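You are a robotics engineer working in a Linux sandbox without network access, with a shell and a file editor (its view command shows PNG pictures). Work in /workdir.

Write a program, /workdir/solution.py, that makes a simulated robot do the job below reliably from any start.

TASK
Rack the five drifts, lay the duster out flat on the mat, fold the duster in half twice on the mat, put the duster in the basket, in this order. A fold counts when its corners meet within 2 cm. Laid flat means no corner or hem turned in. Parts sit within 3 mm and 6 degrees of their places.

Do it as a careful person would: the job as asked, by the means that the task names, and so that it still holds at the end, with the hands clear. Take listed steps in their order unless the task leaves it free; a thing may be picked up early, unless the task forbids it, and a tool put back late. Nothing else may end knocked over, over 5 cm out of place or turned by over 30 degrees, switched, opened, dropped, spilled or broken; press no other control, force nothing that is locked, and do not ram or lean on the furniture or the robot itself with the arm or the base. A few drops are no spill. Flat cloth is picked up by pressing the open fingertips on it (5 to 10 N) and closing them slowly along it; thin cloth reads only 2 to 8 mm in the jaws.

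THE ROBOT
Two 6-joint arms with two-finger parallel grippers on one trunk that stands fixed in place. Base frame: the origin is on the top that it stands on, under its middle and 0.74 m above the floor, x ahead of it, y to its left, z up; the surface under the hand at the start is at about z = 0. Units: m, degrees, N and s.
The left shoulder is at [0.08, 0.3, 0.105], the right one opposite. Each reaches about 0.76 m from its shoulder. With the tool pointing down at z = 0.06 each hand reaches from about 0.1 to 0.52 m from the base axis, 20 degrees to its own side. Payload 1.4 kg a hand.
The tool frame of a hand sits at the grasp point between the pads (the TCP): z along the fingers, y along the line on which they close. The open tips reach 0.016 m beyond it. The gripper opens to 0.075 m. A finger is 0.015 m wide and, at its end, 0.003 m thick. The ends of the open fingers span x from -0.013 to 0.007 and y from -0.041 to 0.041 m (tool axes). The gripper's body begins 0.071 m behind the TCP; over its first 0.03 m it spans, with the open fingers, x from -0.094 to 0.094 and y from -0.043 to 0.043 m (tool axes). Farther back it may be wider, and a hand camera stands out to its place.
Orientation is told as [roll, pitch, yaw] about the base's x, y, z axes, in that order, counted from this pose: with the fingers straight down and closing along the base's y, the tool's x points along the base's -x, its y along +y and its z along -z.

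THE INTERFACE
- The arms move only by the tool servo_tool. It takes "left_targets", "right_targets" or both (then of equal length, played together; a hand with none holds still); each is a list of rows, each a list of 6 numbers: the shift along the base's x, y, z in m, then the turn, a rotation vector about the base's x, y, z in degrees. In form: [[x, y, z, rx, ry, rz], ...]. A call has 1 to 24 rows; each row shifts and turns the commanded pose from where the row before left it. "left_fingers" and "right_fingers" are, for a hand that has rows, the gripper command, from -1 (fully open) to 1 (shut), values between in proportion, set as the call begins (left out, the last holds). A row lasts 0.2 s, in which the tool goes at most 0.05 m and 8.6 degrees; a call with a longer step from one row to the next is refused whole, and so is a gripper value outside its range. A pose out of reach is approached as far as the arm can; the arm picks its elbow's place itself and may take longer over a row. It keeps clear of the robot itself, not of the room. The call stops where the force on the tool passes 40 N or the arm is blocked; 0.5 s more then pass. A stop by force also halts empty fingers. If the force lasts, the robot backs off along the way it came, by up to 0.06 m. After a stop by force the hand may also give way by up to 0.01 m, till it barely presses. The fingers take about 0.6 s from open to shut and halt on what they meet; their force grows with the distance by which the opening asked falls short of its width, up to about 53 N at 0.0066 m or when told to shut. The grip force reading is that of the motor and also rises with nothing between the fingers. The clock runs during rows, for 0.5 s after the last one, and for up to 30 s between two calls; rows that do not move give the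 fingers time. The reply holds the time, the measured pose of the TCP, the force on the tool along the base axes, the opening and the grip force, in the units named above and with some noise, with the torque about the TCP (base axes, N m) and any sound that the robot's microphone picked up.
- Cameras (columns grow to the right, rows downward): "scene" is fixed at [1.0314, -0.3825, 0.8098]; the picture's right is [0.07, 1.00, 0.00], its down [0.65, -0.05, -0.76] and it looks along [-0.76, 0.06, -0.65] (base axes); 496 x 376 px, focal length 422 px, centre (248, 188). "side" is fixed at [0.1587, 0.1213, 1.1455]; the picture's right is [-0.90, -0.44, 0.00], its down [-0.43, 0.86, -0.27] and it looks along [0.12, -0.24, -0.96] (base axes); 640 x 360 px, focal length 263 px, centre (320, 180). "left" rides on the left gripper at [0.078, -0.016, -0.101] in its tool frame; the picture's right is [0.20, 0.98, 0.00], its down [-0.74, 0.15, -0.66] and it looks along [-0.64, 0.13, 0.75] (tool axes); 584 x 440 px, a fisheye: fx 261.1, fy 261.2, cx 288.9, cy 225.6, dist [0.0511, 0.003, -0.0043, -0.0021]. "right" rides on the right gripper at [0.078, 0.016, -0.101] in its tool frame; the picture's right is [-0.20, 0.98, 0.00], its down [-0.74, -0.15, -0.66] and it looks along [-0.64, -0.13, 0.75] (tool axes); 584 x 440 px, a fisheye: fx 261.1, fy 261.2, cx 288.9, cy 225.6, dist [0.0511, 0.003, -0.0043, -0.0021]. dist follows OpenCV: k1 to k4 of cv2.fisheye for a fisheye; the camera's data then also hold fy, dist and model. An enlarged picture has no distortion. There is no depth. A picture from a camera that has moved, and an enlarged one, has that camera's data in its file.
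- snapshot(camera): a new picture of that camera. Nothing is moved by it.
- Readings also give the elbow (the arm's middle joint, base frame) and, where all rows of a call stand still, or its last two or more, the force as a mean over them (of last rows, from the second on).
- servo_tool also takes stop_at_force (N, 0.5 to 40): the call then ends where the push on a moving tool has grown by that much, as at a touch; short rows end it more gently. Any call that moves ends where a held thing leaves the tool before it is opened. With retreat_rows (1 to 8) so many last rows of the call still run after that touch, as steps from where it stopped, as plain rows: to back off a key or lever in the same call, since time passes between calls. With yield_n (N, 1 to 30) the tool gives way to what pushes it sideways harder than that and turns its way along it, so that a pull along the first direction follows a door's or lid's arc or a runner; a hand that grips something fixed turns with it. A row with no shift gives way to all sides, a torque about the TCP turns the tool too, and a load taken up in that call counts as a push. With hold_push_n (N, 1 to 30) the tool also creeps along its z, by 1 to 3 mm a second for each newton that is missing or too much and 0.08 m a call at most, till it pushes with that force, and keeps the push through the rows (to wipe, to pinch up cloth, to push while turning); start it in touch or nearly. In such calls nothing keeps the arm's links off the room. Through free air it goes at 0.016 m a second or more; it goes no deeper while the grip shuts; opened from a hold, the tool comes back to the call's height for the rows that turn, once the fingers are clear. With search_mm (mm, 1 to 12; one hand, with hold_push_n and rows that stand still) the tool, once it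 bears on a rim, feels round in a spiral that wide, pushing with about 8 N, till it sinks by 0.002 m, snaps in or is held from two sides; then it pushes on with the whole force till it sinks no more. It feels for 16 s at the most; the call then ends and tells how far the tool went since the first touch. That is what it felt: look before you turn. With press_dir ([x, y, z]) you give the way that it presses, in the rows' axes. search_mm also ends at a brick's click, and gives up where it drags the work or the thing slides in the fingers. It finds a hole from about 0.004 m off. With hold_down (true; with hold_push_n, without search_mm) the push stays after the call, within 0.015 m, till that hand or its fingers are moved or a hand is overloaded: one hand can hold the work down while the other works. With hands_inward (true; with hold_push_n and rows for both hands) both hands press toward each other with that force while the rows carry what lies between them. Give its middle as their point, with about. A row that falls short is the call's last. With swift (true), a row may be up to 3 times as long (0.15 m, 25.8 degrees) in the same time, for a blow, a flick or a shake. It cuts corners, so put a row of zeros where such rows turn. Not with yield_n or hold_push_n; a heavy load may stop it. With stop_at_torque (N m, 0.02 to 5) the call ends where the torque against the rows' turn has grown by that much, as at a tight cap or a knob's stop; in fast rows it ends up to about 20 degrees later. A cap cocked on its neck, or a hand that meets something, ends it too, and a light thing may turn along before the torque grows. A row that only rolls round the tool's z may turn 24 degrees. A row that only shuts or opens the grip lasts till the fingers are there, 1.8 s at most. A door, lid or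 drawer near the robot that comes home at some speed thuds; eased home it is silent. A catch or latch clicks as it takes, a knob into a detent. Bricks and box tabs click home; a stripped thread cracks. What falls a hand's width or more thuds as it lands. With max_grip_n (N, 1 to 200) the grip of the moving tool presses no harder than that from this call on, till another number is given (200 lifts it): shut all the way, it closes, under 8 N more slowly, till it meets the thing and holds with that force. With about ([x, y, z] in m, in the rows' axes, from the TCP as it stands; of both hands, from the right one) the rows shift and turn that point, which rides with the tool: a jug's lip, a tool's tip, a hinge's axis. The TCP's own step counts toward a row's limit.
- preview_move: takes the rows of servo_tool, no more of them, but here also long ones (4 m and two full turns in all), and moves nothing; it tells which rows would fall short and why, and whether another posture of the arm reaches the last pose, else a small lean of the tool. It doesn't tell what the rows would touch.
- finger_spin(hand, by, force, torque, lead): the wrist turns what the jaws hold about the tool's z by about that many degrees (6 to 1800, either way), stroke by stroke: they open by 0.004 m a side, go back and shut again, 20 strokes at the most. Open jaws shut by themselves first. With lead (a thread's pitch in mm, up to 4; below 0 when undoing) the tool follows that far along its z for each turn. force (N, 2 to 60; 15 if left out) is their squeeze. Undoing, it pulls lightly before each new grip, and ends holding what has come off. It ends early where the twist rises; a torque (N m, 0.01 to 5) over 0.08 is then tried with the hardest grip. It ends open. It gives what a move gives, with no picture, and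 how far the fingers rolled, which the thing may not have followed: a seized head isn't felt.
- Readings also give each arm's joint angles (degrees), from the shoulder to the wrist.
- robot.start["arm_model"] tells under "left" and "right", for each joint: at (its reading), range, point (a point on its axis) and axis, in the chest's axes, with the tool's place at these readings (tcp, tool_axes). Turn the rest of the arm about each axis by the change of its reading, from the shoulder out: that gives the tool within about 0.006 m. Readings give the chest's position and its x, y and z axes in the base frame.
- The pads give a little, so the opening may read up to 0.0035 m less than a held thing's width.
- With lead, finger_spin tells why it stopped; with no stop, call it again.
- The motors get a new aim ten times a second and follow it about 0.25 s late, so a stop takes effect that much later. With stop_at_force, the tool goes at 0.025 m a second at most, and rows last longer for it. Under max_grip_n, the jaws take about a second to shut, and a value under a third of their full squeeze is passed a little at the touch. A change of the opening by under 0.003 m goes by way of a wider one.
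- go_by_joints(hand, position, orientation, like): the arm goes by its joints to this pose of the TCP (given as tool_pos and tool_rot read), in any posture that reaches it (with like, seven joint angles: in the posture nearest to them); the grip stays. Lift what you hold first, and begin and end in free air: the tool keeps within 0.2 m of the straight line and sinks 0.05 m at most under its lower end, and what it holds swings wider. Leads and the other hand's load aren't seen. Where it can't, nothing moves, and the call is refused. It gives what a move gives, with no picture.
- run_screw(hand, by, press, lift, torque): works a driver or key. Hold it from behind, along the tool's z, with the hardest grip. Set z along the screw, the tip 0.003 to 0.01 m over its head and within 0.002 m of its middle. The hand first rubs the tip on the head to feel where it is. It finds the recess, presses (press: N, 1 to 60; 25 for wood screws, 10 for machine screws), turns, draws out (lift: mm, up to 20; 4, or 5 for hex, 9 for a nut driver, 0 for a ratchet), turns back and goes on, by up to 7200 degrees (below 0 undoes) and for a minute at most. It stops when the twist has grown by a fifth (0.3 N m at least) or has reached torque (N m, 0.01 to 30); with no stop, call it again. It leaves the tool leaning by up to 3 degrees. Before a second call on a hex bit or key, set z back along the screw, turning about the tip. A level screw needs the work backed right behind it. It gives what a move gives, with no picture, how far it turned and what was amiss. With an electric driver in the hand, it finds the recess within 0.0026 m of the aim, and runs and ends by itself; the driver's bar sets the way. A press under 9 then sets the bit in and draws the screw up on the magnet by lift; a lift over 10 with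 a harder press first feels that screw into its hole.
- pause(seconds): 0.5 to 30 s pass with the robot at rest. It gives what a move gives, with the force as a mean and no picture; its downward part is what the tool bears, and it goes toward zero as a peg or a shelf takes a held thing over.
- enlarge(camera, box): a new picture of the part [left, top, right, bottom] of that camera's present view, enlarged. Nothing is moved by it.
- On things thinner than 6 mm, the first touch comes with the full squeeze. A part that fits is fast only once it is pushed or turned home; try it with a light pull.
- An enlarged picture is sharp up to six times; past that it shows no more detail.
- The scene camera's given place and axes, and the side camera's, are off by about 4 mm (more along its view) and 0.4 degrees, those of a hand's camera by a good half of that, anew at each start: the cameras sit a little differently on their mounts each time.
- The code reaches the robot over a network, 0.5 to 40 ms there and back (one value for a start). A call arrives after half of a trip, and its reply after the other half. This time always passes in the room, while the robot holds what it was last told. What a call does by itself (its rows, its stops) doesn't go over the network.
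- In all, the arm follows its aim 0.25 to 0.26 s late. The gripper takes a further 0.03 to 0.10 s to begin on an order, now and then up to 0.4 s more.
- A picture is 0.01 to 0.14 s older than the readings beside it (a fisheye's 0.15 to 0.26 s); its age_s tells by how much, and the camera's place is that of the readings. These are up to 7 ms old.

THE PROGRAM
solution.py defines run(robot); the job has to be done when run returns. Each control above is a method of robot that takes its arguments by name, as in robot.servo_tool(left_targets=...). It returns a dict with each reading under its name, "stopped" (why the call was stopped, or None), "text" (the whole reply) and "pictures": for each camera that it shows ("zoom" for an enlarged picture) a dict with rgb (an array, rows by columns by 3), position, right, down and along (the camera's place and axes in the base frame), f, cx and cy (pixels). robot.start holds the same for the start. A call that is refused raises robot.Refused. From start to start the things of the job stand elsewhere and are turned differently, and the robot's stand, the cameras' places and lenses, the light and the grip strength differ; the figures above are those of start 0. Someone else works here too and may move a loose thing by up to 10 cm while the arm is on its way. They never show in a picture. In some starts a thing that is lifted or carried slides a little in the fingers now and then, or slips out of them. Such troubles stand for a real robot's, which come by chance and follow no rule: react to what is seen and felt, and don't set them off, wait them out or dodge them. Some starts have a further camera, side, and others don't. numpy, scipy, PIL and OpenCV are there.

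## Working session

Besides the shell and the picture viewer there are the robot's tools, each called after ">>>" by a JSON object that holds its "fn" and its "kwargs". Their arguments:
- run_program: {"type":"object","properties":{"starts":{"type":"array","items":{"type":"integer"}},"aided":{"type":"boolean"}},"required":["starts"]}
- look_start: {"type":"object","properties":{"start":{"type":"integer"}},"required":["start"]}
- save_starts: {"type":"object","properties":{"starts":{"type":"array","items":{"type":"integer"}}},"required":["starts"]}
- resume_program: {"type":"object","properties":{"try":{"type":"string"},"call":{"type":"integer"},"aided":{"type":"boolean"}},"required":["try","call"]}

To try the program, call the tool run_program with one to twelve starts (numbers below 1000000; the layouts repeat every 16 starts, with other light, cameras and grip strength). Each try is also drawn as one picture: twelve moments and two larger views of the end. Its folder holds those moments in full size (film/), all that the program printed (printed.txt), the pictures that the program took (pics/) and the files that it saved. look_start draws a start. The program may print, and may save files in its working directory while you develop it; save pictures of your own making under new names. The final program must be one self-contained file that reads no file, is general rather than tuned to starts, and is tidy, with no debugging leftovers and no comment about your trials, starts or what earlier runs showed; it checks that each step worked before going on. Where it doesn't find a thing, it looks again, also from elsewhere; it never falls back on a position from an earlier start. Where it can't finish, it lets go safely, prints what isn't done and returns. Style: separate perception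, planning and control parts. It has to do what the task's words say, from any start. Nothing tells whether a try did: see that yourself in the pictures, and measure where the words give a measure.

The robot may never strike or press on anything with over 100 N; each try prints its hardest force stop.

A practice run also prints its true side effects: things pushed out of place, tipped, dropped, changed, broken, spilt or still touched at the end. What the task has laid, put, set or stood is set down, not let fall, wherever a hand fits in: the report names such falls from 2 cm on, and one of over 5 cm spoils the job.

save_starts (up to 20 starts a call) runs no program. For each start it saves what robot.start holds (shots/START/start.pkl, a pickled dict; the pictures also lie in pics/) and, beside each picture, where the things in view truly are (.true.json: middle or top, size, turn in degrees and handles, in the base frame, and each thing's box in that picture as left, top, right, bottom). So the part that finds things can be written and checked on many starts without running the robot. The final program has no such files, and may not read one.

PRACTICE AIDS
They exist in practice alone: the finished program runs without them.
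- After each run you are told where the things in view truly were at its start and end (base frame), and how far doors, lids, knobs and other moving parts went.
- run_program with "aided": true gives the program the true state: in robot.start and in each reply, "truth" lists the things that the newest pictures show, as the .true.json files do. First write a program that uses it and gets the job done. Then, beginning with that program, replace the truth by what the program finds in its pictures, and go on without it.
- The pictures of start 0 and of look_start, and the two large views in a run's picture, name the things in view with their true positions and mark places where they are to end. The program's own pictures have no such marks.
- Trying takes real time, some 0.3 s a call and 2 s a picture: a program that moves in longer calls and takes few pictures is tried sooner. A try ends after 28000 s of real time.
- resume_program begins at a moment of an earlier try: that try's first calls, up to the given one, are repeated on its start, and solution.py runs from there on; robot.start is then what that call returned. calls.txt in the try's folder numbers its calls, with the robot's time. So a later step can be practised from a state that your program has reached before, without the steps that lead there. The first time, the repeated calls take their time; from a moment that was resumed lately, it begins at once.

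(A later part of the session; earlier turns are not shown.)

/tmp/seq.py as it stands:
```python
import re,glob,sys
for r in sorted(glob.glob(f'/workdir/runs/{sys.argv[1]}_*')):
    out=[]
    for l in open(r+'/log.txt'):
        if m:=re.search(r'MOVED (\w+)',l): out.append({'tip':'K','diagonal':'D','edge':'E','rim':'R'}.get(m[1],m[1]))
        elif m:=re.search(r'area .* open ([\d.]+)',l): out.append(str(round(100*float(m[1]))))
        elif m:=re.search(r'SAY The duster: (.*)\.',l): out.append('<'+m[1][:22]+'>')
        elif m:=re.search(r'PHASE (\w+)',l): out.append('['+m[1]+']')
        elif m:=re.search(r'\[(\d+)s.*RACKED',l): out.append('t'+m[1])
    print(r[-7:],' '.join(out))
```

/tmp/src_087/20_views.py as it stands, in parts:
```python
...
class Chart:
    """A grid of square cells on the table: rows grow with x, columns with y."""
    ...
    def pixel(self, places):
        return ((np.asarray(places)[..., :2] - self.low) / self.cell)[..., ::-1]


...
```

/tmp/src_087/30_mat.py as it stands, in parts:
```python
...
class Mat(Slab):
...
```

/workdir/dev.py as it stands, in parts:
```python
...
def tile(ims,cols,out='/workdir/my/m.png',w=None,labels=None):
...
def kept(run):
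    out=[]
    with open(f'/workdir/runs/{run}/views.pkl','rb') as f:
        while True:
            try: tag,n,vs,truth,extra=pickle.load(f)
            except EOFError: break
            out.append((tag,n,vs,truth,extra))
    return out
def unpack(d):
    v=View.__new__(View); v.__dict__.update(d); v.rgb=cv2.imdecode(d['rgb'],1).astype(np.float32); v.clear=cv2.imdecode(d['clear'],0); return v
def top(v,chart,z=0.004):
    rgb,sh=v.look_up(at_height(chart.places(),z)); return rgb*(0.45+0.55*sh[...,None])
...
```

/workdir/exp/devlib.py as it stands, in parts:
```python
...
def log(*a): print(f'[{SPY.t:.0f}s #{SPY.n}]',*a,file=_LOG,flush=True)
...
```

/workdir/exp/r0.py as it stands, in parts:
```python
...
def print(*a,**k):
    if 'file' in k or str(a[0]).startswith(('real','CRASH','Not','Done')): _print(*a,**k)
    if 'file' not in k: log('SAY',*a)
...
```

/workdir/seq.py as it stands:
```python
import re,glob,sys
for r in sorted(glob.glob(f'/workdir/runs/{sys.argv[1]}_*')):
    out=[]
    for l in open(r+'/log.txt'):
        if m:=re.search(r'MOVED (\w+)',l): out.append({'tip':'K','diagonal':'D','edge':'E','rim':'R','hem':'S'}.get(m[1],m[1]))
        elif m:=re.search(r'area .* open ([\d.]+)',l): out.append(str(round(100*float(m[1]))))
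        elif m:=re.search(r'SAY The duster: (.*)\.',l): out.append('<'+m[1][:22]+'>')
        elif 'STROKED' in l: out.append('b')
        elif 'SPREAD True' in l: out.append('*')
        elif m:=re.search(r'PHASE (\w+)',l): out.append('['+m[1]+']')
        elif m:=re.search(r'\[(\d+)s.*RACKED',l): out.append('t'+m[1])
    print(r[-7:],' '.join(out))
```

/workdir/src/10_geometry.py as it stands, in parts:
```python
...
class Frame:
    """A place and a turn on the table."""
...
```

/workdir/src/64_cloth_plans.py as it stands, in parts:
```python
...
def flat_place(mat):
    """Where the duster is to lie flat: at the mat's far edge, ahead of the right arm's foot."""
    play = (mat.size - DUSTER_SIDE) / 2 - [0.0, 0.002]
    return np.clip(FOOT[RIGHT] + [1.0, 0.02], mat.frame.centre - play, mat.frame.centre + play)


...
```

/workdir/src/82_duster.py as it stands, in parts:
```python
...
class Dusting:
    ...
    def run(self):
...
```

>>> {"fn": "run_program", "kwargs": {"starts": [118,119,120,121,122,123,124,125,126,127,128,129], "aided": true}}

```text
start 118: the program ran to its end; ended at 1087 s after 755 calls; force stops 0; side effects: none; picture: runs/093_start118/film.png
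truly, at the start (base frame, m): red bearing drift middle [0.347, -0.655, 0.025], turned -113.0 degrees; purple bearing drift middle [0.392, -0.455, 0.025], turned -76.0 degrees; blue bearing drift middle [0.327, -0.498, 0.025], turned 173.0 degrees; green bearing drift middle [0.408, -0.546, 0.025], turned 87.0 degrees; orange bearing drift middle [0.295, -0.696, 0.025], turned -63.0 degrees; duster middle [0.183, -0.155, 0.027], its own corners [[0.144, -0.205, 0.004], [0.087, -0.149, 0.005], [0.217, -0.168, 0.067], [0.267, -0.205, 0.004]], 19% lying open; mat top [0.22, -0.2, 0.003], turned 90.0 degrees; cloth basket top [0.261, 0.221, 0.004], turned 83.0 degrees; basket middle [0.261, 0.221, 0.02], turned 83.0 degrees; clipboard middle [-0.105, -0.62, 0.009], turned 176.0 degrees
truly, at the end (base frame, m): red bearing drift middle [0.227, -0.583, 0.033], turned -122.0 degrees; purple bearing drift middle [0.227, -0.535, 0.033], turned -101.0 degrees; blue bearing drift middle [0.227, -0.487, 0.033], turned 179.0 degrees; green bearing drift middle [0.175, -0.563, 0.033], turned 62.0 degrees; orange bearing drift middle [0.175, -0.507, 0.033], turned -86.0 degrees; duster middle [0.289, -0.262, 0.005], its own corners [[0.443, -0.102, 0.004], [0.448, -0.417, 0.006], [0.132, -0.414, 0.009], [0.161, -0.125, 0.006]], 97% lying open; mat top [0.22, -0.2, 0.003], turned 90.0 degrees; cloth basket top [0.261, 0.221, 0.004], turned 83.0 degrees; clipboard middle [-0.105, -0.62, 0.009], turned 176.0 degrees; basket middle [0.261, 0.221, 0.02], turned 83.0 degrees
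Not done: folding the duster and putting it in the basket (the duster would not lie flat).
real 1366 cpu 71

start 119: the program ran to its end; ended at 1096 s after 721 calls; force stops 0; side effects: none; picture: runs/093_start119/film.png
truly, at the start (base frame, m): red bearing drift middle [0.347, -0.56, 0.025], turned 130.0 degrees; purple bearing drift middle [0.372, -0.752, 0.025], turned -35.0 degrees; blue bearing drift middle [0.418, -0.669, 0.025], turned 62.0 degrees; green bearing drift middle [0.333, -0.615, 0.025], turned 160.0 degrees; orange bearing drift middle [0.417, -0.615, 0.025], turned -80.0 degrees; duster middle [0.264, -0.302, 0.027], its own corners [[0.213, -0.345, 0.004], [0.167, -0.27, 0.004], [0.298, -0.322, 0.059], [0.32, -0.386, 0.004]], 19% lying open; mat top [0.22, -0.3, 0.003], turned 90.0 degrees; cloth basket top [0.292, 0.094, 0.004], turned 69.0 degrees; basket middle [0.292, 0.094, 0.02], turned 69.0 degrees; clipboard middle [-0.105, -0.72, 0.009], turned 176.0 degrees
truly, at the end (base frame, m): red bearing drift middle [0.227, -0.683, 0.033], turned 169.0 degrees; purple bearing drift middle [0.227, -0.635, 0.033], turned -38.0 degrees; blue bearing drift middle [0.227, -0.587, 0.033], turned 52.0 degrees; green bearing drift middle [0.175, -0.663, 0.033], turned 142.0 degrees; orange bearing drift middle [0.175, -0.607, 0.033], turned -100.0 degrees; duster middle [0.339, -0.299, 0.007], its own corners [[0.504, -0.174, -0.037], [0.307, -0.181, 0.014], [0.139, -0.399, 0.013], [0.434, -0.451, 0.024]], 77% lying open; mat top [0.22, -0.3, 0.003], turned 90.0 degrees; cloth basket top [0.292, 0.093, 0.004], turned 68.0 degrees; basket middle [0.292, 0.093, 0.02], turned 68.0 degrees
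Not done: folding the duster and putting it in the basket (the duster would not lie flat).
real 1463 cpu 67

start 120: the program ran to its end; ended at 1102 s after 745 calls; force stops 0; side effects: none; picture: runs/093_start120/film.png
truly, at the start (base frame, m): red bearing drift middle [0.335, -0.569, 0.025], turned -78.0 degrees; purple bearing drift middle [0.354, -0.695, 0.025], turned -18.0 degrees; blue bearing drift middle [0.277, -0.449, 0.028], turned -157.0 degrees; green bearing drift middle [0.41, -0.701, 0.025], turned 49.0 degrees; orange bearing drift middle [0.33, -0.614, 0.025], turned -172.0 degrees; duster middle [0.234, -0.252, 0.028], its own corners [[0.201, -0.309, 0.004], [0.139, -0.246, 0.004], [0.286, -0.221, 0.004], [0.314, -0.307, 0.004]], 20% lying open; mat top [0.22, -0.3, 0.003], turned 90.0 degrees; cloth basket top [0.259, 0.119, 0.004], turned 99.0 degrees; basket middle [0.259, 0.119, 0.02], turned 99.0 degrees; clipboard middle [-0.105, -0.72, 0.009], turned 176.0 degrees
truly, at the end (base frame, m): red bearing drift middle [0.227, -0.683, 0.033], turned -33.0 degrees; purple bearing drift middle [0.227, -0.635, 0.033], turned -33.0 degrees; blue bearing drift middle [0.227, -0.587, 0.033], turned -13.0 degrees; green bearing drift middle [0.175, -0.663, 0.033], turned 29.0 degrees; orange bearing drift middle [0.175, -0.607, 0.033], turned 167.0 degrees; duster middle [0.288, -0.277, 0.005], its own corners [[0.146, -0.442, 0.012], [0.181, -0.19, 0.004], [0.424, -0.105, 0.015], [0.459, -0.416, 0.001]], 94% lying open; mat top [0.22, -0.3, 0.003], turned 90.0 degrees; cloth basket top [0.259, 0.119, 0.004], turned 99.0 degrees; basket middle [0.259, 0.119, 0.02], turned 99.0 degrees; clipboard middle [-0.105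, -0.72, 0.009], turned 176.0 degrees
Not done: folding the duster and putting it in the basket (the duster would not lie flat).
real 1415 cpu 67

start 121: the program ran to its end; ended at 1136 s after 768 calls; force stops 0; side effects: none; picture: runs/093_start121/film.png
truly, at the start (base frame, m): red bearing drift middle [0.321, -0.608, 0.025], turned 85.0 degrees; purple bearing drift middle [0.447, -0.515, 0.025], turned -67.0 degrees; blue bearing drift middle [0.366, -0.578, 0.025], turned 33.0 degrees; green bearing drift middle [0.379, -0.647, 0.025], turned 105.0 degrees; orange bearing drift middle [0.342, -0.735, 0.025], turned 169.0 degrees; duster middle [0.233, -0.328, 0.027], its own corners [[0.194, -0.378, 0.004], [0.131, -0.325, 0.004], [0.254, -0.334, 0.063], [0.293, -0.399, 0.008]], 20% lying open; mat top [0.22, -0.3, 0.003], turned 90.0 degrees; cloth basket top [0.21, 0.082, 0.004], turned 98.0 degrees; clipboard middle [-0.105, -0.72, 0.009], turned 176.0 degrees; basket middle [0.21, 0.082, 0.02], turned 98.0 degrees
truly, at the end (base frame, m): red bearing drift middle [0.227, -0.683, 0.033], turned 0.0 degrees; purple bearing drift middle [0.227, -0.635, 0.033], turned -102.0 degrees; blue bearing drift middle [0.227, -0.587, 0.033], turned 17.0 degrees; green bearing drift middle [0.175, -0.663, 0.033], turned 80.0 degrees; orange bearing drift middle [0.175, -0.607, 0.033], turned 140.0 degrees; duster middle [0.297, -0.277, 0.005], its own corners [[0.461, -0.127, 0.001], [0.146, -0.112, 0.004], [0.128, -0.423, 0.01], [0.439, -0.439, 0.01]], 98% lying open; mat top [0.22, -0.3, 0.003], turned 90.0 degrees; cloth basket top [0.21, 0.082, 0.004], turned 98.0 degrees; basket middle [0.21, 0.082, 0.02], turned 98.0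 degrees; clipboard middle [-0.105, -0.72, 0.009], turned 176.0 degrees
Not done: folding the duster and putting it in the basket (the duster would not lie flat).
real 1494 cpu 73

start 122: the program ran to its end; ended at 1172 s after 820 calls; force stops 0; side effects: none; picture: runs/093_start122/film.png
truly, at the start (base frame, m): red bearing drift middle [0.448, -0.59, 0.025], turned -13.0 degrees; purple bearing drift middle [0.331, -0.599, 0.025], turned 35.0 degrees; blue bearing drift middle [0.282, -0.725, 0.025], turned -172.0 degrees; green bearing drift middle [0.322, -0.54, 0.025], turned 99.0 degrees; orange bearing drift middle [0.421, -0.654, 0.025], turned 47.0 degrees; duster middle [0.21, -0.313, 0.023], its own corners [[0.149, -0.327, 0.005], [0.118, -0.255, 0.009], [0.226, -0.354, 0.048], [0.298, -0.379, 0.004]], 23% lying open; mat top [0.22, -0.3, 0.003], turned 90.0 degrees; cloth basket top [0.304, 0.116, 0.004], turned 77.0 degrees; basket middle [0.304, 0.116, 0.02], turned 77.0 degrees; clipboard middle [-0.105, -0.72, 0.009], turned 176.0 degrees
truly, at the end (base frame, m): red bearing drift middle [0.227, -0.683, 0.033], turned -37.0 degrees; purple bearing drift middle [0.227, -0.635, 0.033], turned 20.0 degrees; blue bearing drift middle [0.227, -0.587, 0.033], turned -172.0 degrees; green bearing drift middle [0.175, -0.663, 0.033], turned 35.0 degrees; orange bearing drift middle [0.175, -0.607, 0.033], turned 17.0 degrees; duster middle [0.305, -0.32, 0.017], its own corners [[0.391, -0.466, 0.005], [0.389, -0.353, 0.004], [0.218, -0.116, 0.004], [0.352, -0.352, 0.019]], 27% lying open; mat top [0.22, -0.3, 0.003], turned 90.0 degrees; cloth basket top [0.304, 0.116, 0.004], turned 77.0 degrees; basket middle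 [0.304, 0.116, 0.02], turned 77.0 degrees
Not done: folding the duster and putting it in the basket (time).
real 1483 cpu 73

start 123: the program ran to its end; ended at 1165 s after 806 calls; force stops 0; side effects: none; picture: runs/093_start123/film.png
truly, at the start (base frame, m): red bearing drift middle [0.42, -0.56, 0.025], turned -47.0 degrees; purple bearing drift middle [0.298, -0.74, 0.025], turned -6.0 degrees; blue bearing drift middle [0.316, -0.566, 0.025], turned -155.0 degrees; green bearing drift middle [0.371, -0.598, 0.025], turned 57.0 degrees; orange bearing drift middle [0.255, -0.798, 0.025], turned 53.0 degrees; duster middle [0.265, -0.317, 0.025], its own corners [[0.241, -0.38, 0.004], [0.163, -0.333, 0.006], [0.313, -0.314, 0.06], [0.337, -0.383, 0.004]], 21% lying open; mat top [0.22, -0.3, 0.003], turned 90.0 degrees; cloth basket top [0.289, 0.095, 0.004], turned 95.0 degrees; clipboard middle [-0.105, -0.72, 0.009], turned 176.0 degrees; basket middle [0.289, 0.095, 0.02], turned 95.0 degrees
truly, at the end (base frame, m): red bearing drift middle [0.227, -0.683, 0.033], turned -72.0 degrees; purple bearing drift middle [0.227, -0.635, 0.033], turned -13.0 degrees; blue bearing drift middle [0.227, -0.587, 0.033], turned -164.0 degrees; green bearing drift middle [0.175, -0.663, 0.033], turned 28.0 degrees; orange bearing drift middle [0.175, -0.607, 0.033], turned 53.0 degrees; duster middle [0.253, -0.238, 0.016], its own corners [[0.33, -0.307, 0.004], [0.311, -0.317, 0.019], [0.294, -0.328, 0.004], [0.297, -0.324, 0.005]], 21% lying open; mat top [0.22, -0.3, 0.003], turned 90.0 degrees; cloth basket top [0.289, 0.095, 0.004], turned 95.0 degrees; basket middle [0.289, 0.095, 0.02], turned 95.0 degrees
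Not done: folding the duster and putting it in the basket (time).
real 1691 cpu 77

start 124: the program ran to its end; ended at 1080 s after 736 calls; force stops 0; side effects: none; picture: runs/093_start124/film.png
truly, at the start (base frame, m): red bearing drift middle [0.376, -0.644, 0.025], turned -73.0 degrees; purple bearing drift middle [0.321, -0.573, 0.025], turned -1.0 degrees; blue bearing drift middle [0.424, -0.529, 0.025], turned 56.0 degrees; green bearing drift middle [0.321, -0.679, 0.025], turned -110.0 degrees; orange bearing drift middle [0.365, -0.491, 0.025], turned -39.0 degrees; duster middle [0.256, -0.183, 0.028], its own corners [[0.224, -0.23, 0.004], [0.162, -0.176, 0.007], [0.288, -0.205, 0.061], [0.322, -0.246, 0.004]], 18% lying open; cloth basket top [0.308, 0.207, 0.004], turned 91.0 degrees; basket middle [0.308, 0.207, 0.02], turned 91.0 degrees; clipboard middle [-0.105, -0.62, 0.009], turned 176.0 degrees
truly, at the end (base frame, m): red bearing drift middle [0.227, -0.583, 0.033], turned -83.0 degrees; purple bearing drift middle [0.227, -0.535, 0.033], turned -6.0 degrees; blue bearing drift middle [0.227, -0.487, 0.033], turned 20.0 degrees; green bearing drift middle [0.175, -0.563, 0.033], turned -115.0 degrees; orange bearing drift middle [0.175, -0.507, 0.033], turned -78.0 degrees; duster middle [0.278, -0.283, 0.006], its own corners [[0.171, -0.133, 0.004], [0.14, -0.423, 0.004], [0.422, -0.445, 0.017], [0.443, -0.142, 0.004]], 92% lying open; mat top [0.22, -0.2, 0.003], turned 90.0 degrees; cloth basket top [0.308, 0.207, 0.004], turned 91.0 degrees; clipboard middle [-0.105, -0.62, 0.009], turned 176.0 degrees; basket middle [0.308, 0.207, 0.02], turned 91.0 degrees
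Not done: folding the duster and putting it in the basket (the duster would not lie flat).
real 1471 cpu 71

start 125: the program ran to its end; ended at 1154 s after 776 calls; force stops 0; side effects: none; picture: runs/093_start125/film.png
truly, at the start (base frame, m): red bearing drift middle [0.354, -0.624, 0.025], turned 160.0 degrees; purple bearing drift middle [0.26, -0.84, 0.025], turned 168.0 degrees; blue bearing drift middle [0.406, -0.551, 0.025], turned -128.0 degrees; green bearing drift middle [0.391, -0.76, 0.025], turned 11.0 degrees; orange bearing drift middle [0.344, -0.836, 0.025], turned -136.0 degrees; duster middle [0.3, -0.301, 0.023], its own corners [[0.257, -0.351, 0.004], [0.2, -0.288, 0.007], [0.382, -0.311, 0.004], [0.365, -0.356, 0.006]], 21% lying open; mat top [0.22, -0.3, 0.003], turned 90.0 degrees; cloth basket top [0.285, 0.118, 0.004], turned 52.0 degrees; basket middle [0.285, 0.118, 0.02], turned 52.0 degrees
truly, at the end (base frame, m): red bearing drift middle [0.227, -0.683, 0.033], turned 145.0 degrees; purple bearing drift middle [0.227, -0.635, 0.033], turned 173.0 degrees; blue bearing drift middle [0.227, -0.587, 0.033], turned -148.0 degrees; green bearing drift middle [0.175, -0.663, 0.033], turned -15.0 degrees; orange bearing drift middle [0.175, -0.607, 0.033], turned -145.0 degrees; duster middle [0.213, -0.3, 0.008], its own corners [[0.159, -0.077, 0.012], [0.323, -0.317, 0.004], [0.16, -0.508, 0.004], [0.348, -0.306, 0.004]], 47% lying open; mat top [0.22, -0.3, 0.003], turned 90.0 degrees; cloth basket top [0.285, 0.118, 0.004], turned 52.0 degrees; basket middle [0.285, 0.118, 0.02], turned 52.0 degrees; clipboard middle [-0.105, -0.72, 0.009], turned 176.0 degrees
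Not done: folding the duster and putting it in the basket (time).
real 1551 cpu 68

start 126: the program ran to its end; ended at 930 s after 639 calls; force stops 0; side effects: none; picture: runs/093_start126/film.png
truly, at the start (base frame, m): red bearing drift middle [0.308, -0.616, 0.025], turned 38.0 degrees; purple bearing drift middle [0.416, -0.674, 0.025], turned -29.0 degrees; blue bearing drift middle [0.393, -0.52, 0.025], turned -152.0 degrees; green bearing drift middle [0.255, -0.71, 0.025], turned 17.0 degrees; orange bearing drift middle [0.345, -0.49, 0.025], turned 84.0 degrees; duster middle [0.292, -0.185, 0.027], its own corners [[0.247, -0.233, 0.004], [0.2, -0.158, 0.004], [0.343, -0.204, 0.055], [0.34, -0.279, 0.004]], 19% lying open; mat top [0.22, -0.2, 0.003], turned 90.0 degrees; cloth basket top [0.302, 0.218, 0.004], turned 92.0 degrees; basket middle [0.302, 0.218, 0.02], turned 92.0 degrees; clipboard middle [-0.105, -0.62, 0.009], turned 176.0 degrees
truly, at the end (base frame, m): red bearing drift middle [0.227, -0.583, 0.033], turned 28.0 degrees; purple bearing drift middle [0.227, -0.535, 0.033], turned -31.0 degrees; blue bearing drift middle [0.227, -0.487, 0.033], turned -170.0 degrees; green bearing drift middle [0.175, -0.563, 0.033], turned 23.0 degrees; orange bearing drift middle [0.175, -0.507, 0.033], turned 55.0 degrees; duster middle [0.27, 0.22, 0.01], its own corners [[0.312, 0.127, 0.014], [0.308, 0.125, 0.005], [0.309, 0.121, 0.023], [0.317, 0.131, 0.018]], 25% lying open; mat top [0.22, -0.2, 0.003], turned 90.0 degrees; cloth basket top [0.302, 0.218, 0.004], turned 92.0 degrees; basket middle [0.302, 0.218, 0.02], turned 92.0 degrees
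Done: the drifts are racked and the folded duster lies in the basket.
real 1311 cpu 61

start 127: the program ran to its end; ended at 1050 s after 698 calls; force stops 0; side effects: none; picture: runs/093_start127/film.png
truly, at the start (base frame, m): red bearing drift middle [0.397, -0.666, 0.025], turned 101.0 degrees; purple bearing drift middle [0.378, -0.489, 0.025], turned 42.0 degrees; blue bearing drift middle [0.294, -0.614, 0.025], turned -58.0 degrees; green bearing drift middle [0.365, -0.537, 0.025], turned -135.0 degrees; orange bearing drift middle [0.309, -0.472, 0.025], turned -15.0 degrees; duster middle [0.257, -0.18, 0.025], its own corners [[0.209, -0.22, 0.004], [0.164, -0.146, 0.008], [0.278, -0.186, 0.063], [0.264, -0.273, 0.004]], 20% lying open; mat top [0.22, -0.2, 0.003], turned 90.0 degrees; cloth basket top [0.25, 0.217, 0.004], turned 89.0 degrees; basket middle [0.25, 0.217, 0.02], turned 89.0 degrees; clipboard middle [-0.105, -0.62, 0.009], turned 176.0 degrees
truly, at the end (base frame, m): red bearing drift middle [0.227, -0.583, 0.033], turned 91.0 degrees; purple bearing drift middle [0.227, -0.535, 0.033], turned 17.0 degrees; blue bearing drift middle [0.227, -0.487, 0.033], turned -60.0 degrees; green bearing drift middle [0.175, -0.563, 0.033], turned -147.0 degrees; orange bearing drift middle [0.175, -0.507, 0.033], turned -34.0 degrees; duster middle [0.306, -0.282, 0.004], its own corners [[0.461, -0.44, 0.001], [0.152, -0.428, 0.002], [0.151, -0.124, 0.004], [0.465, -0.125, 0.001]], 98% lying open; mat top [0.22, -0.2, 0.003], turned 90.0 degrees; cloth basket top [0.25, 0.217, 0.004], turned 89.0 degrees; clipboard middle [-0.105, -0.62, 0.009], turned 176.0 degrees; basket middle [0.25, 0.217, 0.02], turned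 89.0 degrees
Not done: folding the duster and putting it in the basket (the duster would not lie flat).
real 1428 cpu 68

start 128: the program ran to its end; ended at 1156 s after 815 calls; force stops 0; side effects: none; picture: runs/093_start128/film.png
truly, at the start (base frame, m): red bearing drift middle [0.374, -0.584, 0.025], turned 97.0 degrees; purple bearing drift middle [0.332, -0.723, 0.025], turned -88.0 degrees; blue bearing drift middle [0.398, -0.682, 0.025], turned 71.0 degrees; green bearing drift middle [0.266, -0.802, 0.025], turned 97.0 degrees; orange bearing drift middle [0.333, -0.641, 0.025], turned 67.0 degrees; duster middle [0.264, -0.317, 0.024], its own corners [[0.204, -0.342, 0.004], [0.159, -0.279, 0.004], [0.282, -0.331, 0.051], [0.293, -0.395, 0.004]], 20% lying open; mat top [0.22, -0.3, 0.003], turned 90.0 degrees; cloth basket top [0.241, 0.1, 0.004], turned 77.0 degrees; clipboard middle [-0.105, -0.72, 0.009], turned 176.0 degrees; basket middle [0.241, 0.1, 0.02], turned 77.0 degrees
truly, at the end (base frame, m): red bearing drift middle [0.227, -0.683, 0.033], turned 103.0 degrees; purple bearing drift middle [0.227, -0.635, 0.033], turned -96.0 degrees; blue bearing drift middle [0.227, -0.587, 0.033], turned 121.0 degrees; green bearing drift middle [0.175, -0.663, 0.033], turned 92.0 degrees; orange bearing drift middle [0.175, -0.607, 0.033], turned 31.0 degrees; duster middle [0.278, -0.274, 0.012], its own corners [[0.239, -0.285, 0.004], [0.193, -0.245, 0.008], [0.342, -0.395, 0.004], [0.377, -0.389, 0.006]], 33% lying open; mat top [0.22, -0.3, 0.003], turned 90.0 degrees; cloth basket top [0.241, 0.1, 0.004], turned 77.0 degrees; basket middle [0.241, 0.1, 0.02], turned 77.0 degrees
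Not done: folding the duster and putting it in the basket (time).
real 1615 cpu 79

start 129: the program ran to its end; ended at 1171 s after 815 calls; force stops 0; side effects: none; picture: runs/093_start129/film.png
truly, at the start (base frame, m): red bearing drift middle [0.152, -0.767, 0.025], turned -18.0 degrees; purple bearing drift middle [0.293, -0.684, 0.025], turned -36.0 degrees; blue bearing drift middle [0.386, -0.652, 0.025], turned -118.0 degrees; green bearing drift middle [0.416, -0.795, 0.025], turned 64.0 degrees; orange bearing drift middle [0.275, -0.807, 0.025], turned 154.0 degrees; duster middle [0.312, -0.309, 0.023], its own corners [[0.254, -0.363, 0.004], [0.213, -0.281, 0.007], [0.404, -0.32, 0.004], [0.34, -0.403, 0.004]], 23% lying open; mat top [0.22, -0.3, 0.003], turned 90.0 degrees; cloth basket top [0.254, 0.107, 0.004], turned 85.0 degrees; basket middle [0.254, 0.107, 0.02], turned 85.0 degrees
truly, at the end (base frame, m): red bearing drift middle [0.227, -0.683, 0.033], turned -3.0 degrees; purple bearing drift middle [0.227, -0.635, 0.033], turned -41.0 degrees; blue bearing drift middle [0.227, -0.587, 0.033], turned -128.0 degrees; green bearing drift middle [0.175, -0.663, 0.033], turned 24.0 degrees; orange bearing drift middle [0.175, -0.607, 0.033], turned 154.0 degrees; duster middle [0.4, -0.259, -0.009], its own corners [[0.324, -0.115, 0.012], [0.252, -0.409, 0.004], [0.474, -0.408, -0.094], [0.477, -0.103, -0.087]], 61% lying open; mat top [0.22, -0.3, 0.003], turned 90.0 degrees; cloth basket top [0.254, 0.107, 0.004], turned 85.0 degrees; basket middle [0.254, 0.107, 0.02], turned 85.0 degrees
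Not done: folding the duster and putting it in the basket (time).
real 1574 cpu 73
```

```bash
cd /workdir
python3 seq.py 093; R="$(ls runs | grep ^093)" ./folds 0 7 220 | grep -v -e "Not done" | cut -c1-130
```

```text
tart118 [flatten] 19 K 34 K 48 D 54 E 73 69 b 92 b 92 b 92 S 65 60 b 92 S 58 <too little of it lies > 36 K 39 D 57 E 60 60 b 69 b 71 b 73 S 62 58 b 93 b 94 b 95 S 75 71 b 95 b 97 b
tart119 [flatten] 19 K 53 K 43 D 41 E 51 46 K 38 D 42 E 38 <too little of it lies > 24 K 36 D 43 E 65 64 b 91 b 94 b 95 S 69 65 b 89 K 49 D 46 E 67 67 b 86 S 49 <too little of it lies > 36 K 46 D 38 E 61 60 b
tart120 [flatten] 20 K 33 D 53 E 59 54 b 88 K 51 D 46 E 68 67 b 84 S 58 52 b 89 S 77 71 b 94 b 94 S 75 69 b 96 D 50 E 66 64 b 85 S 53 <too little of it lies > 42 K 42 D 49 E 74 73 b 94 b
tart121 [flatten] 20 K 27 K 35 D 39 E 44 <too little of it lies > 31 K 41 D 42 E 63 61 b 85 S 55 <too little of it lies > 40 K 34 D 43 E 63 61 b 81 S 57 53 b 70 b 74 K 42 D 45 E 52 50 b 79 b 86 S 70 64 b 97 b
tart122 [flatten] 23 K 46 D 33 E 72 67 b 97 b 97 S 79 74 b 100 b 100 S 79 73 b 100 b 100 [fold] fold 52 <the first fold is not > [flatten] 53 S 77 74 b 96 b 95 S 78 74 b 99 b 99 b 100 S 78 74 b 96 D 52 E 41 <too little of it lies > 30 K 36 D 24 K
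tart123 [flatten] 21 K 42 K 44 D 49 E 59 57 b 74 b 76 S 58 53 b 83 b 98 b 99 [fold] fold 50 [fold_again] 25 25 24 24 <the second fold is not> [flatten] 24 K 20 K 22 K 35 K 32 K 41 D 46 E 66 63 b 90 S 72 65 b 100 b 100 [fold] fold 48 [fold_again] 24 25 24 25 25 25 <the second fold is not> [flatten] 25 K
tart124 [flatten] 18 K 39 K 38 K 35 D 47 E 53 49 K 48 D 48 E 39 <too little of it lies > 34 K 37 D 46 E 57 55 b 80 S 60 56 b 88 S 63 56 b 95 b 94 b 92 S 78 72 b 88 D 47 E 71 70 b 93 b
tart125 [flatten] 21 K 32 K 47 D 45 E 65 62 b 94 b 95 b 95 S 73 67 b 98 b 100 [fold] fold 49 [fold_again] 26 24 26 26 <the second fold is not> [flatten] 26 K 18 K 21 K 25 K 33 K 36 K 39 K 44 D 52 E 66 62 b 77 S 51 <too little of it lies > 42 K 37 D
tart126 [flatten] 19 K 41 K 32 K 38 K 36 K 38 K 40 D 48 E 53 52 b 70 b 73 S 55 55 b 60 b 81 S 63 60 b 97 b 99 b 98 [fold] fold 51 [fold_again] 27 26 25 25 25 25 [stow] [done]
tart127 [flatten] 20 K 30 K 31 K 52 D 47 E 60 60 b 84 S 53 46 K 52 D 48 E 39 <too little of it lies > 31 K 36 D 50 E 66 65 b 84 b 82 S 73 67 b 93 b 90 S 80 74 b 95 b 94 b 94 S 80 74 b
tart128 [flatten] 20 K 30 K 34 D 30 K 36 D 36 E 66 66 b 93 S 61 <too little of it lies > 38 K 48 D 49 E 38 <too little of it lies > 27 K 36 D 37 K 44 D 27 K 42 D 44 E 71 71 b 95 b 99 [fold] fold 50 [fold_again] 24 24 23 23 23 24 [stow] <it does not lie folded> [flatten] 31 31 K
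tart129 [flatten] 23 K 34 K 41 D 38 K 37 D 48 E 69 67 b 85 S 64 61 b 94 b 97 b 96 S 78 73 b 100 b 100 [fold] fold 50 [fold_again] 25 26 26 [stow] <it does not lie folded> [flatten] 23 23 K 38 D 48 E 67 65 b 95 S 57 <too little of it lies > 39 K 43 D 45 E 65
093_start118
[17s #16]   STOPPED: stopped in row 8 (right hand): the held thing left the tool; the commanded pose is now the measured one
[17s #16] SAY The blue drift: it did not get to the rack.
[166s #172] SAY The blue drift: it would not go into its tube.
[582s #437] SAY The duster: too little of it lies on the table.
093_start119
[206s #177]   STOPPED: stopped in row 4 (right hand): the held thing left the tool; the commanded pose is now the measured one
[427s #311] SAY The duster: too little of it lies on the table.
[937s #622] SAY The duster: too little of it lies on the table.
093_start120
[15s #14]   STOPPED: stopped in row 9 (right hand): the held thing left the tool; the commanded pose is now the measured one
[15s #14] SAY The blue drift: it did not get to the rack.
[912s #626] SAY The duster: too little of it lies on the table.
093_start121
[350s #288] SAY The duster: too little of it lies on the table.
[552s #412] SAY The duster: too little of it lies on the table.
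093_start122
[82s #82] SAY The green drift: it would not go into its tube.
[634s #483]   OPEN 0 [30.9,5.4] true [34.0,10.0,-4.0] upper err [-5.4,11.9]
[634s #483]   OPEN 1 [5.0,6.9] true [1.0,15.0,-12.0] upper err [-0.1,9.1]
[634s #483] SAY The duster: the first fold is not true.
[1054s #749] SAY The duster: too little of it lies on the table.
093_start123
[548s #396]   OPEN 0 [1.4,-1.4] true [0.0,5.0,-9.0] upper err [2.9,-0.8]
[548s #396]   OPEN 1 [1.9,-1.4] true [-3.0,5.0,-1.0] upper err [0.5,-0.6]
[559s #405]   OVER [-0.7,15.6] crease 27.3 [[-4,6,4],[-23,7,5],[-1,3,5],[-11,8,41]] max 38 xy 22
[566s #413]   OVER [-5.5,14.0] crease 27.3 [[-23,12,4],[-4,6,4],[-2,3,5],[-14,7,26]] max 25 xy 23
[573s #421]   OVER [2.5,5.5] crease 12.3 [[-4,6,4],[-2,3,5],[-20,7,8],[-10,0,30]] max 27 xy 18
[573s #421]   QUART True 4 [156.2,172.2] 0.244 [[5,2,4],[7,-1,5],[-11,3,8],[-1,-4,30]] max 27 xy 18
[578s #424] PATTED before [[4,1,4],[-12,3,5],[6,-2,5],[0,-2,27]] max 26 xy 19
[595s #439]   QUART False 16 [160.9,164.0] 0.248 [[4,1,4],[-13,5,5],[6,-2,5],[3,-5,23]] max 26 xy 20
[595s #439] SAY The duster: the second fold is not true.
[1064s #726]   OPEN 0 [2.6,-0.5] true [0.0,7.0,-8.0] upper err [3.1,-0.9]
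[1064s #726]   OPEN 1 [-0.0,-0.5] true [-5.0,-1.0,-22.0] upper err [7.4,11.3]
[1075s #734]   OVER [-0.2,4.8] crease 19.7 [[-20,4,6],[-18,-1,8],[-7,11,9],[-9,3,32]] max 28 xy 16
[1075s #734]   QUART False 9 [157.9,179.4] 0.241 [[-7,0,6],[-5,-5,8],[6,7,9],[4,-1,32]] max 28 xy 16
[1081s #741]   OVER [0.0,25.7] crease 25.7 [[-18,4,5],[-16,-4,6],[-9,14,9],[-6,0,29]] max 27 xy 19
[1088s #749]   OVER [4.3,-1.0] crease 10.7 [[-17,4,5],[-16,-2,6],[-7,0,14],[-12,-6,29]] max 26 xy 11
[1088s #749]   QUART False 9 [151.9,177.4] 0.24 [[-4,5,5],[-3,-1,6],[6,1,14],[1,-5,29]] max 26 xy 11
[1097s #758]   OVER [-3.9,-11.7] crease 7.7 [[-16,5,4],[-15,-1,6],[-13,4,12],[-12,-8,29]] max 28 xy 14
[1104s #766]   OVER [4.0,-4.8] crease 10.7 [[-16,5,4],[-13,-4,5],[-13,11,8],[-7,-5,31]] max 30 xy 17
[1104s #766]   QUART False 18 [162.0,175.5] 0.251 [[-4,3,4],[-1,-6,5],[-1,9,8],[5,-7,31]] max 30 xy 17
[1108s #769] PATTED before [[-4,3,4],[-1,-6,5],[-1,9,8],[6,-7,30]] max 30 xy 17
[1126s #784]   QUART False 18 [163.6,165.7] 0.255 [[-1,9,4],[-4,2,4],[1,-3,4],[5,-7,23]] max 26 xy 17
[1126s #784] SAY The duster: the second fold is not true.
093_start124
[19s #19]   STOPPED: stopped in row 9 (right hand): the held thing left the tool; the commanded pose is now the measured one
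[19s #19] SAY The orange drift: it did not get to the rack.
[478s #360] SAY The duster: too little of it lies on the table.
093_start125
[578s #423]   OPEN 0 [4.4,4.2] true [0.0,-7.0,-2.0] upper err [-7.8,2.9]
[578s #423]   OPEN 1 [0.1,4.3] true [22.0,14.0,0.0] upper err [23.9,24.1]
[590s #433]   OVER [20.1,5.6] crease 17.8 [[-1,-11,4],[-25,-26,4],[2,-4,8],[9,-4,11]] max 41 xy 40
[598s #441]   OVER [-15.2,8.0] crease 20.8 [[-25,-26,4],[-1,-10,6],[-15,-1,12],[-7,0,15]] max 33 xy 32
[606s #450]   OVER [1.6,-7.6] crease 8.8 [[-25,-26,4],[-1,-10,5],[-5,-5,13],[6,-7,18]] max 39 xy 36
[606s #450]   QUART True 8 [157.9,163.9] 0.24 [[-19,-14,4],[5,2,5],[1,7,13],[12,5,18]] max 39 xy 36
[611s #453] PATTED before [[-19,-14,4],[6,2,5],[2,7,13],[12,5,18]] max 39 xy 36
[627s #467]   QUART False 18 [159.2,166.2] 0.257 [[5,4,4],[-19,-16,4],[2,8,7],[12,6,11]] max 39 xy 38
[627s #467] SAY The duster: the second fold is not true.
[1070s #724] SAY The duster: too little of it lies on the table.
093_start126
[814s #542]   OPEN 0 [1.0,2.5] true [7.0,-3.0,-2.0] upper err [4.0,-7.4]
[814s #542]   OPEN 1 [0.2,2.5] true [-2.0,2.0,-12.0] upper err [-2.8,-7.8]
[826s #551]   OVER [2.3,1.0] crease 0.6 [[1,9,4],[2,9,13],[-18,7,15],[4,6,16]] max 22 xy 22
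[826s #551]   QUART False 2 [160.5,177.0] 0.267 [[4,1,4],[5,1,13],[-15,-1,15],[7,-2,16]] max 22 xy 22
[833s #558]   OVER [4.9,12.6] crease 18.6 [[2,9,4],[2,10,8],[7,17,12],[-7,17,15]] max 16 xy 14
[839s #565]   OVER [-1.5,10.1] crease 15.6 [[2,9,4],[1,10,8],[1,16,12],[-13,17,15]] max 20 xy 17
[845s #572]   OVER [0.5,5.1] crease 6.6 [[2,9,4],[0,10,11],[4,10,13],[-14,11,18]] max 21 xy 18
[845s #572]   QUART False 7 [160.5,181.5] 0.253 [[4,-1,4],[2,0,11],[6,0,13],[-12,1,18]] max 21 xy 18
[854s #581]   OVER [-1.8,3.0] crease 6.6 [[2,9,4],[-1,10,12],[2,10,13],[-16,10,17]] max 22 xy 18
[854s #581]   QUART False 5 [159.0,180.0] 0.253 [[5,-1,4],[2,0,12],[5,0,13],[-13,0,17]] max 22 xy 18
[859s #584] PATTED before [[5,-1,4],[3,0,12],[5,0,13],[-12,0,17]] max 21 xy 17
[875s #598]   QUART True 3 [159.9,163.6] 0.257 [[4,-1,4],[2,0,12],[5,-1,13],[-12,1,15]] max 20 xy 17
[896s #612] SCOOPED [[5,1,4],[2,1,12],[4,-2,12],[-11,1,15]] max 19 xy 16
[910s #621] PATTED before [[-4,-1,5],[1,1,15],[6,5,18],[-3,-5,23]] max 18 xy 13
[929s #636] BASKET [[-4,-1,5],[1,1,14],[6,5,18],[-3,-5,23]] max 18 xy 13
[930s #638]   QUART False 10 [160.5,183.5] 0.283 [[-4,-1,5],[1,1,14],[6,5,18],[-3,-5,23]] max 18 xy 13
[930s #639]   QUART True 9 [159.6,161.6] 0.251 [[-4,-1,5],[1,1,14],[6,5,18],[-3,-5,23]] max 18 xy 13
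[930s #639] SAY Done: the drifts are racked and the folded duster lies in the basket.
093_start127
[521s #370] SAY The duster: too little of it lies on the table.
093_start128
[34s #37] SAY The orange drift: it is not where it was.
[482s #376] SAY The duster: too little of it lies on the table.
[609s #449] SAY The duster: too little of it lies on the table.
[994s #688]   OPEN 0 [0.0,-4.7] true [-5.0,-3.0,0.0] upper err [-4.8,1.7]
[994s #688]   OPEN 1 [0.0,-4.7] true [-1.0,-2.0,-14.0] upper err [-3.6,2.0]
[1004s #696]   OVER [-0.2,13.8] crease 29.1 [[3,-2,4],[7,7,5],[4,3,6],[-39,-15,19]] max 53 xy 51
[1011s #704]   OVER [-8.4,18.0] crease 23.1 [[3,-2,4],[4,3,6],[-2,23,10],[-48,11,17]] max 54 xy 53
[1018s #712]   OVER [-0.1,13.5] crease 23.1 [[3,-2,4],[4,3,10],[1,15,17],[-44,-4,23]] max 51 xy 49
[1024s #719]   OVER [-1.9,-0.4] crease 20.1 [[3,-2,4],[7,-2,13],[3,2,13],[-41,-20,17]] max 51 xy 51
[1024s #719]   QUART False 3 [148.5,169.5] 0.196 [[10,4,4],[14,4,13],[10,8,13],[-34,-14,17]] max 51 xy 51
[1032s #727]   OVER [-1.8,4.0] crease 23.1 [[3,-2,4],[6,6,15],[1,3,15],[-30,-23,20]] max 46 xy 46
[1032s #727]   QUART False 6 [151.5,171.0] 0.204 [[8,2,4],[11,10,15],[6,7,15],[-25,-19,20]] max 46 xy 46
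[1037s #730] PATTED before [[7,2,4],[7,7,11],[12,11,12],[-25,-19,20]] max 48 xy 48
[1054s #745]   QUART True 5 [152.8,174.9] 0.241 [[5,4,4],[15,13,7],[5,10,8],[-23,-27,13]] max 55 xy 55
[1074s #758] SCOOPED [[2,1,4],[18,17,7],[3,7,10],[-24,-26,16]] max 61 xy 60
[1087s #766] PATTED before [[12,22,5],[20,25,6],[-8,-20,16],[-23,-28,57]] max 85 xy 68
[1102s #779] BASKET [[12,22,5],[20,25,6],[-9,-19,15],[-22,-27,51]] max 81 xy 67
[1103s #781]   QUART False 58 [185.0,191.3] 0.289 [[12,22,5],[20,25,6],[-9,-19,15],[-22,-27,51]] max 81 xy 67
[1103s #782]   QUART False 34 [183.3,220.6] 0.307 [[12,22,5],[20,25,6],[-9,-19,15],[-22,-27,51]] max 81 xy 67
[1103s #784]   QUART False 93 [40.6,163.7] 0.045 [[12,22,5],[20,25,6],[-9,-19,15],[-22,-27,51]] max 81 xy 67
[1103s #784] SAY The duster: it does not lie folded in the basket.
093_start129
[751s #537]   OPEN 0 [0.0,-4.4] true [2.0,-15.0,-9.0] upper err [0.1,-10.8]
[751s #537]   OPEN 1 [0.0,-4.4] true [0.0,-3.0,-5.0] upper err [-1.6,2.5]
[764s #547]   OVER [-3.9,12.1] crease 12.8 [[6,-4,4],[2,-3,4],[1,1,5],[0,-7,8]] max 9 xy 8
[772s #556]   OVER [5.0,5.6] crease 15.8 [[10,3,4],[2,-3,4],[0,2,5],[2,5,6]] max 10 xy 10
[772s #556]   QUART True 10 [157.5,168.0] 0.248 [[7,1,4],[-1,-5,4],[-3,0,5],[-1,3,6]] max 10 xy 10
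[777s #559] PATTED before [[7,1,4],[-2,-5,4],[-4,0,5],[-2,3,7]] max 11 xy 11
[794s #573]   QUART True 7 [159.0,169.5] 0.257 [[8,2,4],[-2,-5,4],[-4,0,5],[-1,4,6]] max 12 xy 12
[815s #587] SCOOPED [[7,2,4],[-1,-6,4],[-3,-1,5],[-1,4,6]] max 11 xy 11
[829s #595] PATTED before [[-5,3,5],[1,5,5],[7,-5,6],[-2,-4,7]] max 14 xy 14
[846s #609] BASKET [[-6,4,5],[0,5,5],[7,-5,6],[-2,-4,7]] max 16 xy 16
[848s #611]   QUART False 12 [155.9,163.7] 0.212 [[-6,4,5],[0,5,5],[7,-5,6],[-2,-4,7]] max 16 xy 16
[848s #612]   QUART False 3 [160.5,164.7] 0.229 [[-6,4,5],[0,5,5],[7,-5,6],[-2,-4,7]] max 16 xy 16
[848s #614] SAY The duster: it does not lie folded in the basket.
[1051s #740] SAY The duster: too little of it lies on the table.
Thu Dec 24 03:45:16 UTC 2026
```

View /workdir/my/m.png

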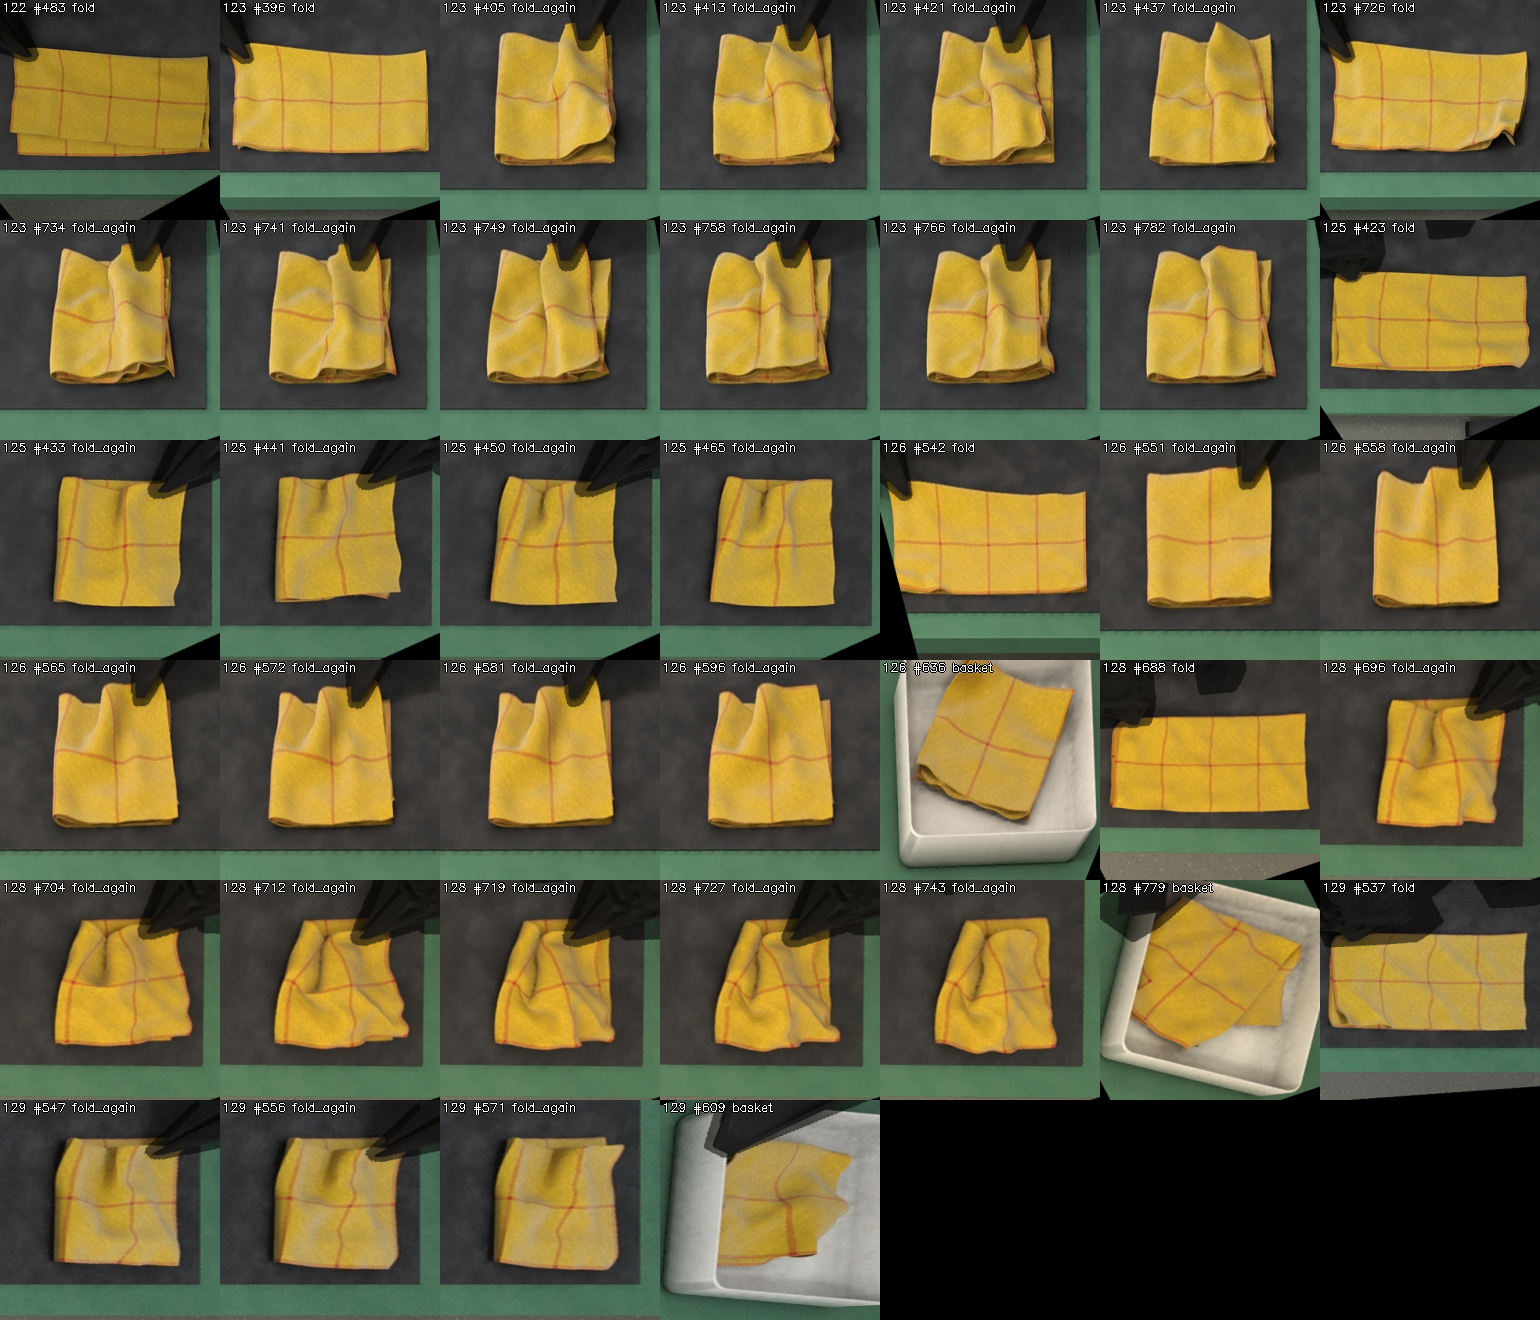

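```bash
cd /workdir && cat >> dev.py <<'E'
def moves(run):
    """(kind, n of state before, n of last state before the next pinch move, open before, open after)"""
    import re
    txt=open(f'/workdir/runs/{run}/log.txt').read()
    mv=[(int(m[1]),m[2]) for m in re.finditer(r'#(\d+)\] MOVED (\w+)',txt)]
    st=[(n,tr.get('duster',{}).get('lies_open')) for tag,n,vs,tr,ex in kept(run) if tag=='state']
    out=[]
    for (n,k),(n2,_) in zip(mv,mv[1:]+[(1e9,'')]):
        b=[s for s in st if s[0]<=n][-1]; a=[s for s in st if n<s[0]<=n2]
        if a: out.append((k,b,a))
    return out
def tops(run,ns,cell=0.0016):
    out={}
    for tag,n,vs,truth,ex in kept(run):
        if tag=='state' and n in ns:
            c=flat_place(Mat(Frame(**ex['mat']))); ch=Chart(c-[0.19,0.24],c+[0.21,0.24],cell); im=np.ascontiguousarray(top(unpack(vs[0]),ch))
            for i,p in enumerate(truth.get('duster',{}).get('own_corners',[])): cv2.putText(im,str(i),tuple((ch.pixel(np.minimum(p[:2],0.47))+[-6,6]).astype(int).tolist()),0,0.6,(0,160,255),2)
            out[n]=(im,f'{run[9:]} #{n} {truth.get("duster",{}).get("lies_open","")}')
    return [out[n] for n in ns]
def runs(k): return sorted(r.split('/')[-1] for r in glob.glob(f'/workdir/runs/{k}_*'))
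E
python3 - <<'F'
from dev import *
R=[]
for r in runs('093'):
    ns=[]
    for k,b,a in moves(r):
        if k=='hem': ns+=[b[0],a[-1][0] if len(a)>2 else a[0][0]]
    R+=tops(r,ns)
print(len(R)); tile([r[0] for r in R],8,w=220,labels=[r[1] for r in R])
F
```

```text
70
```

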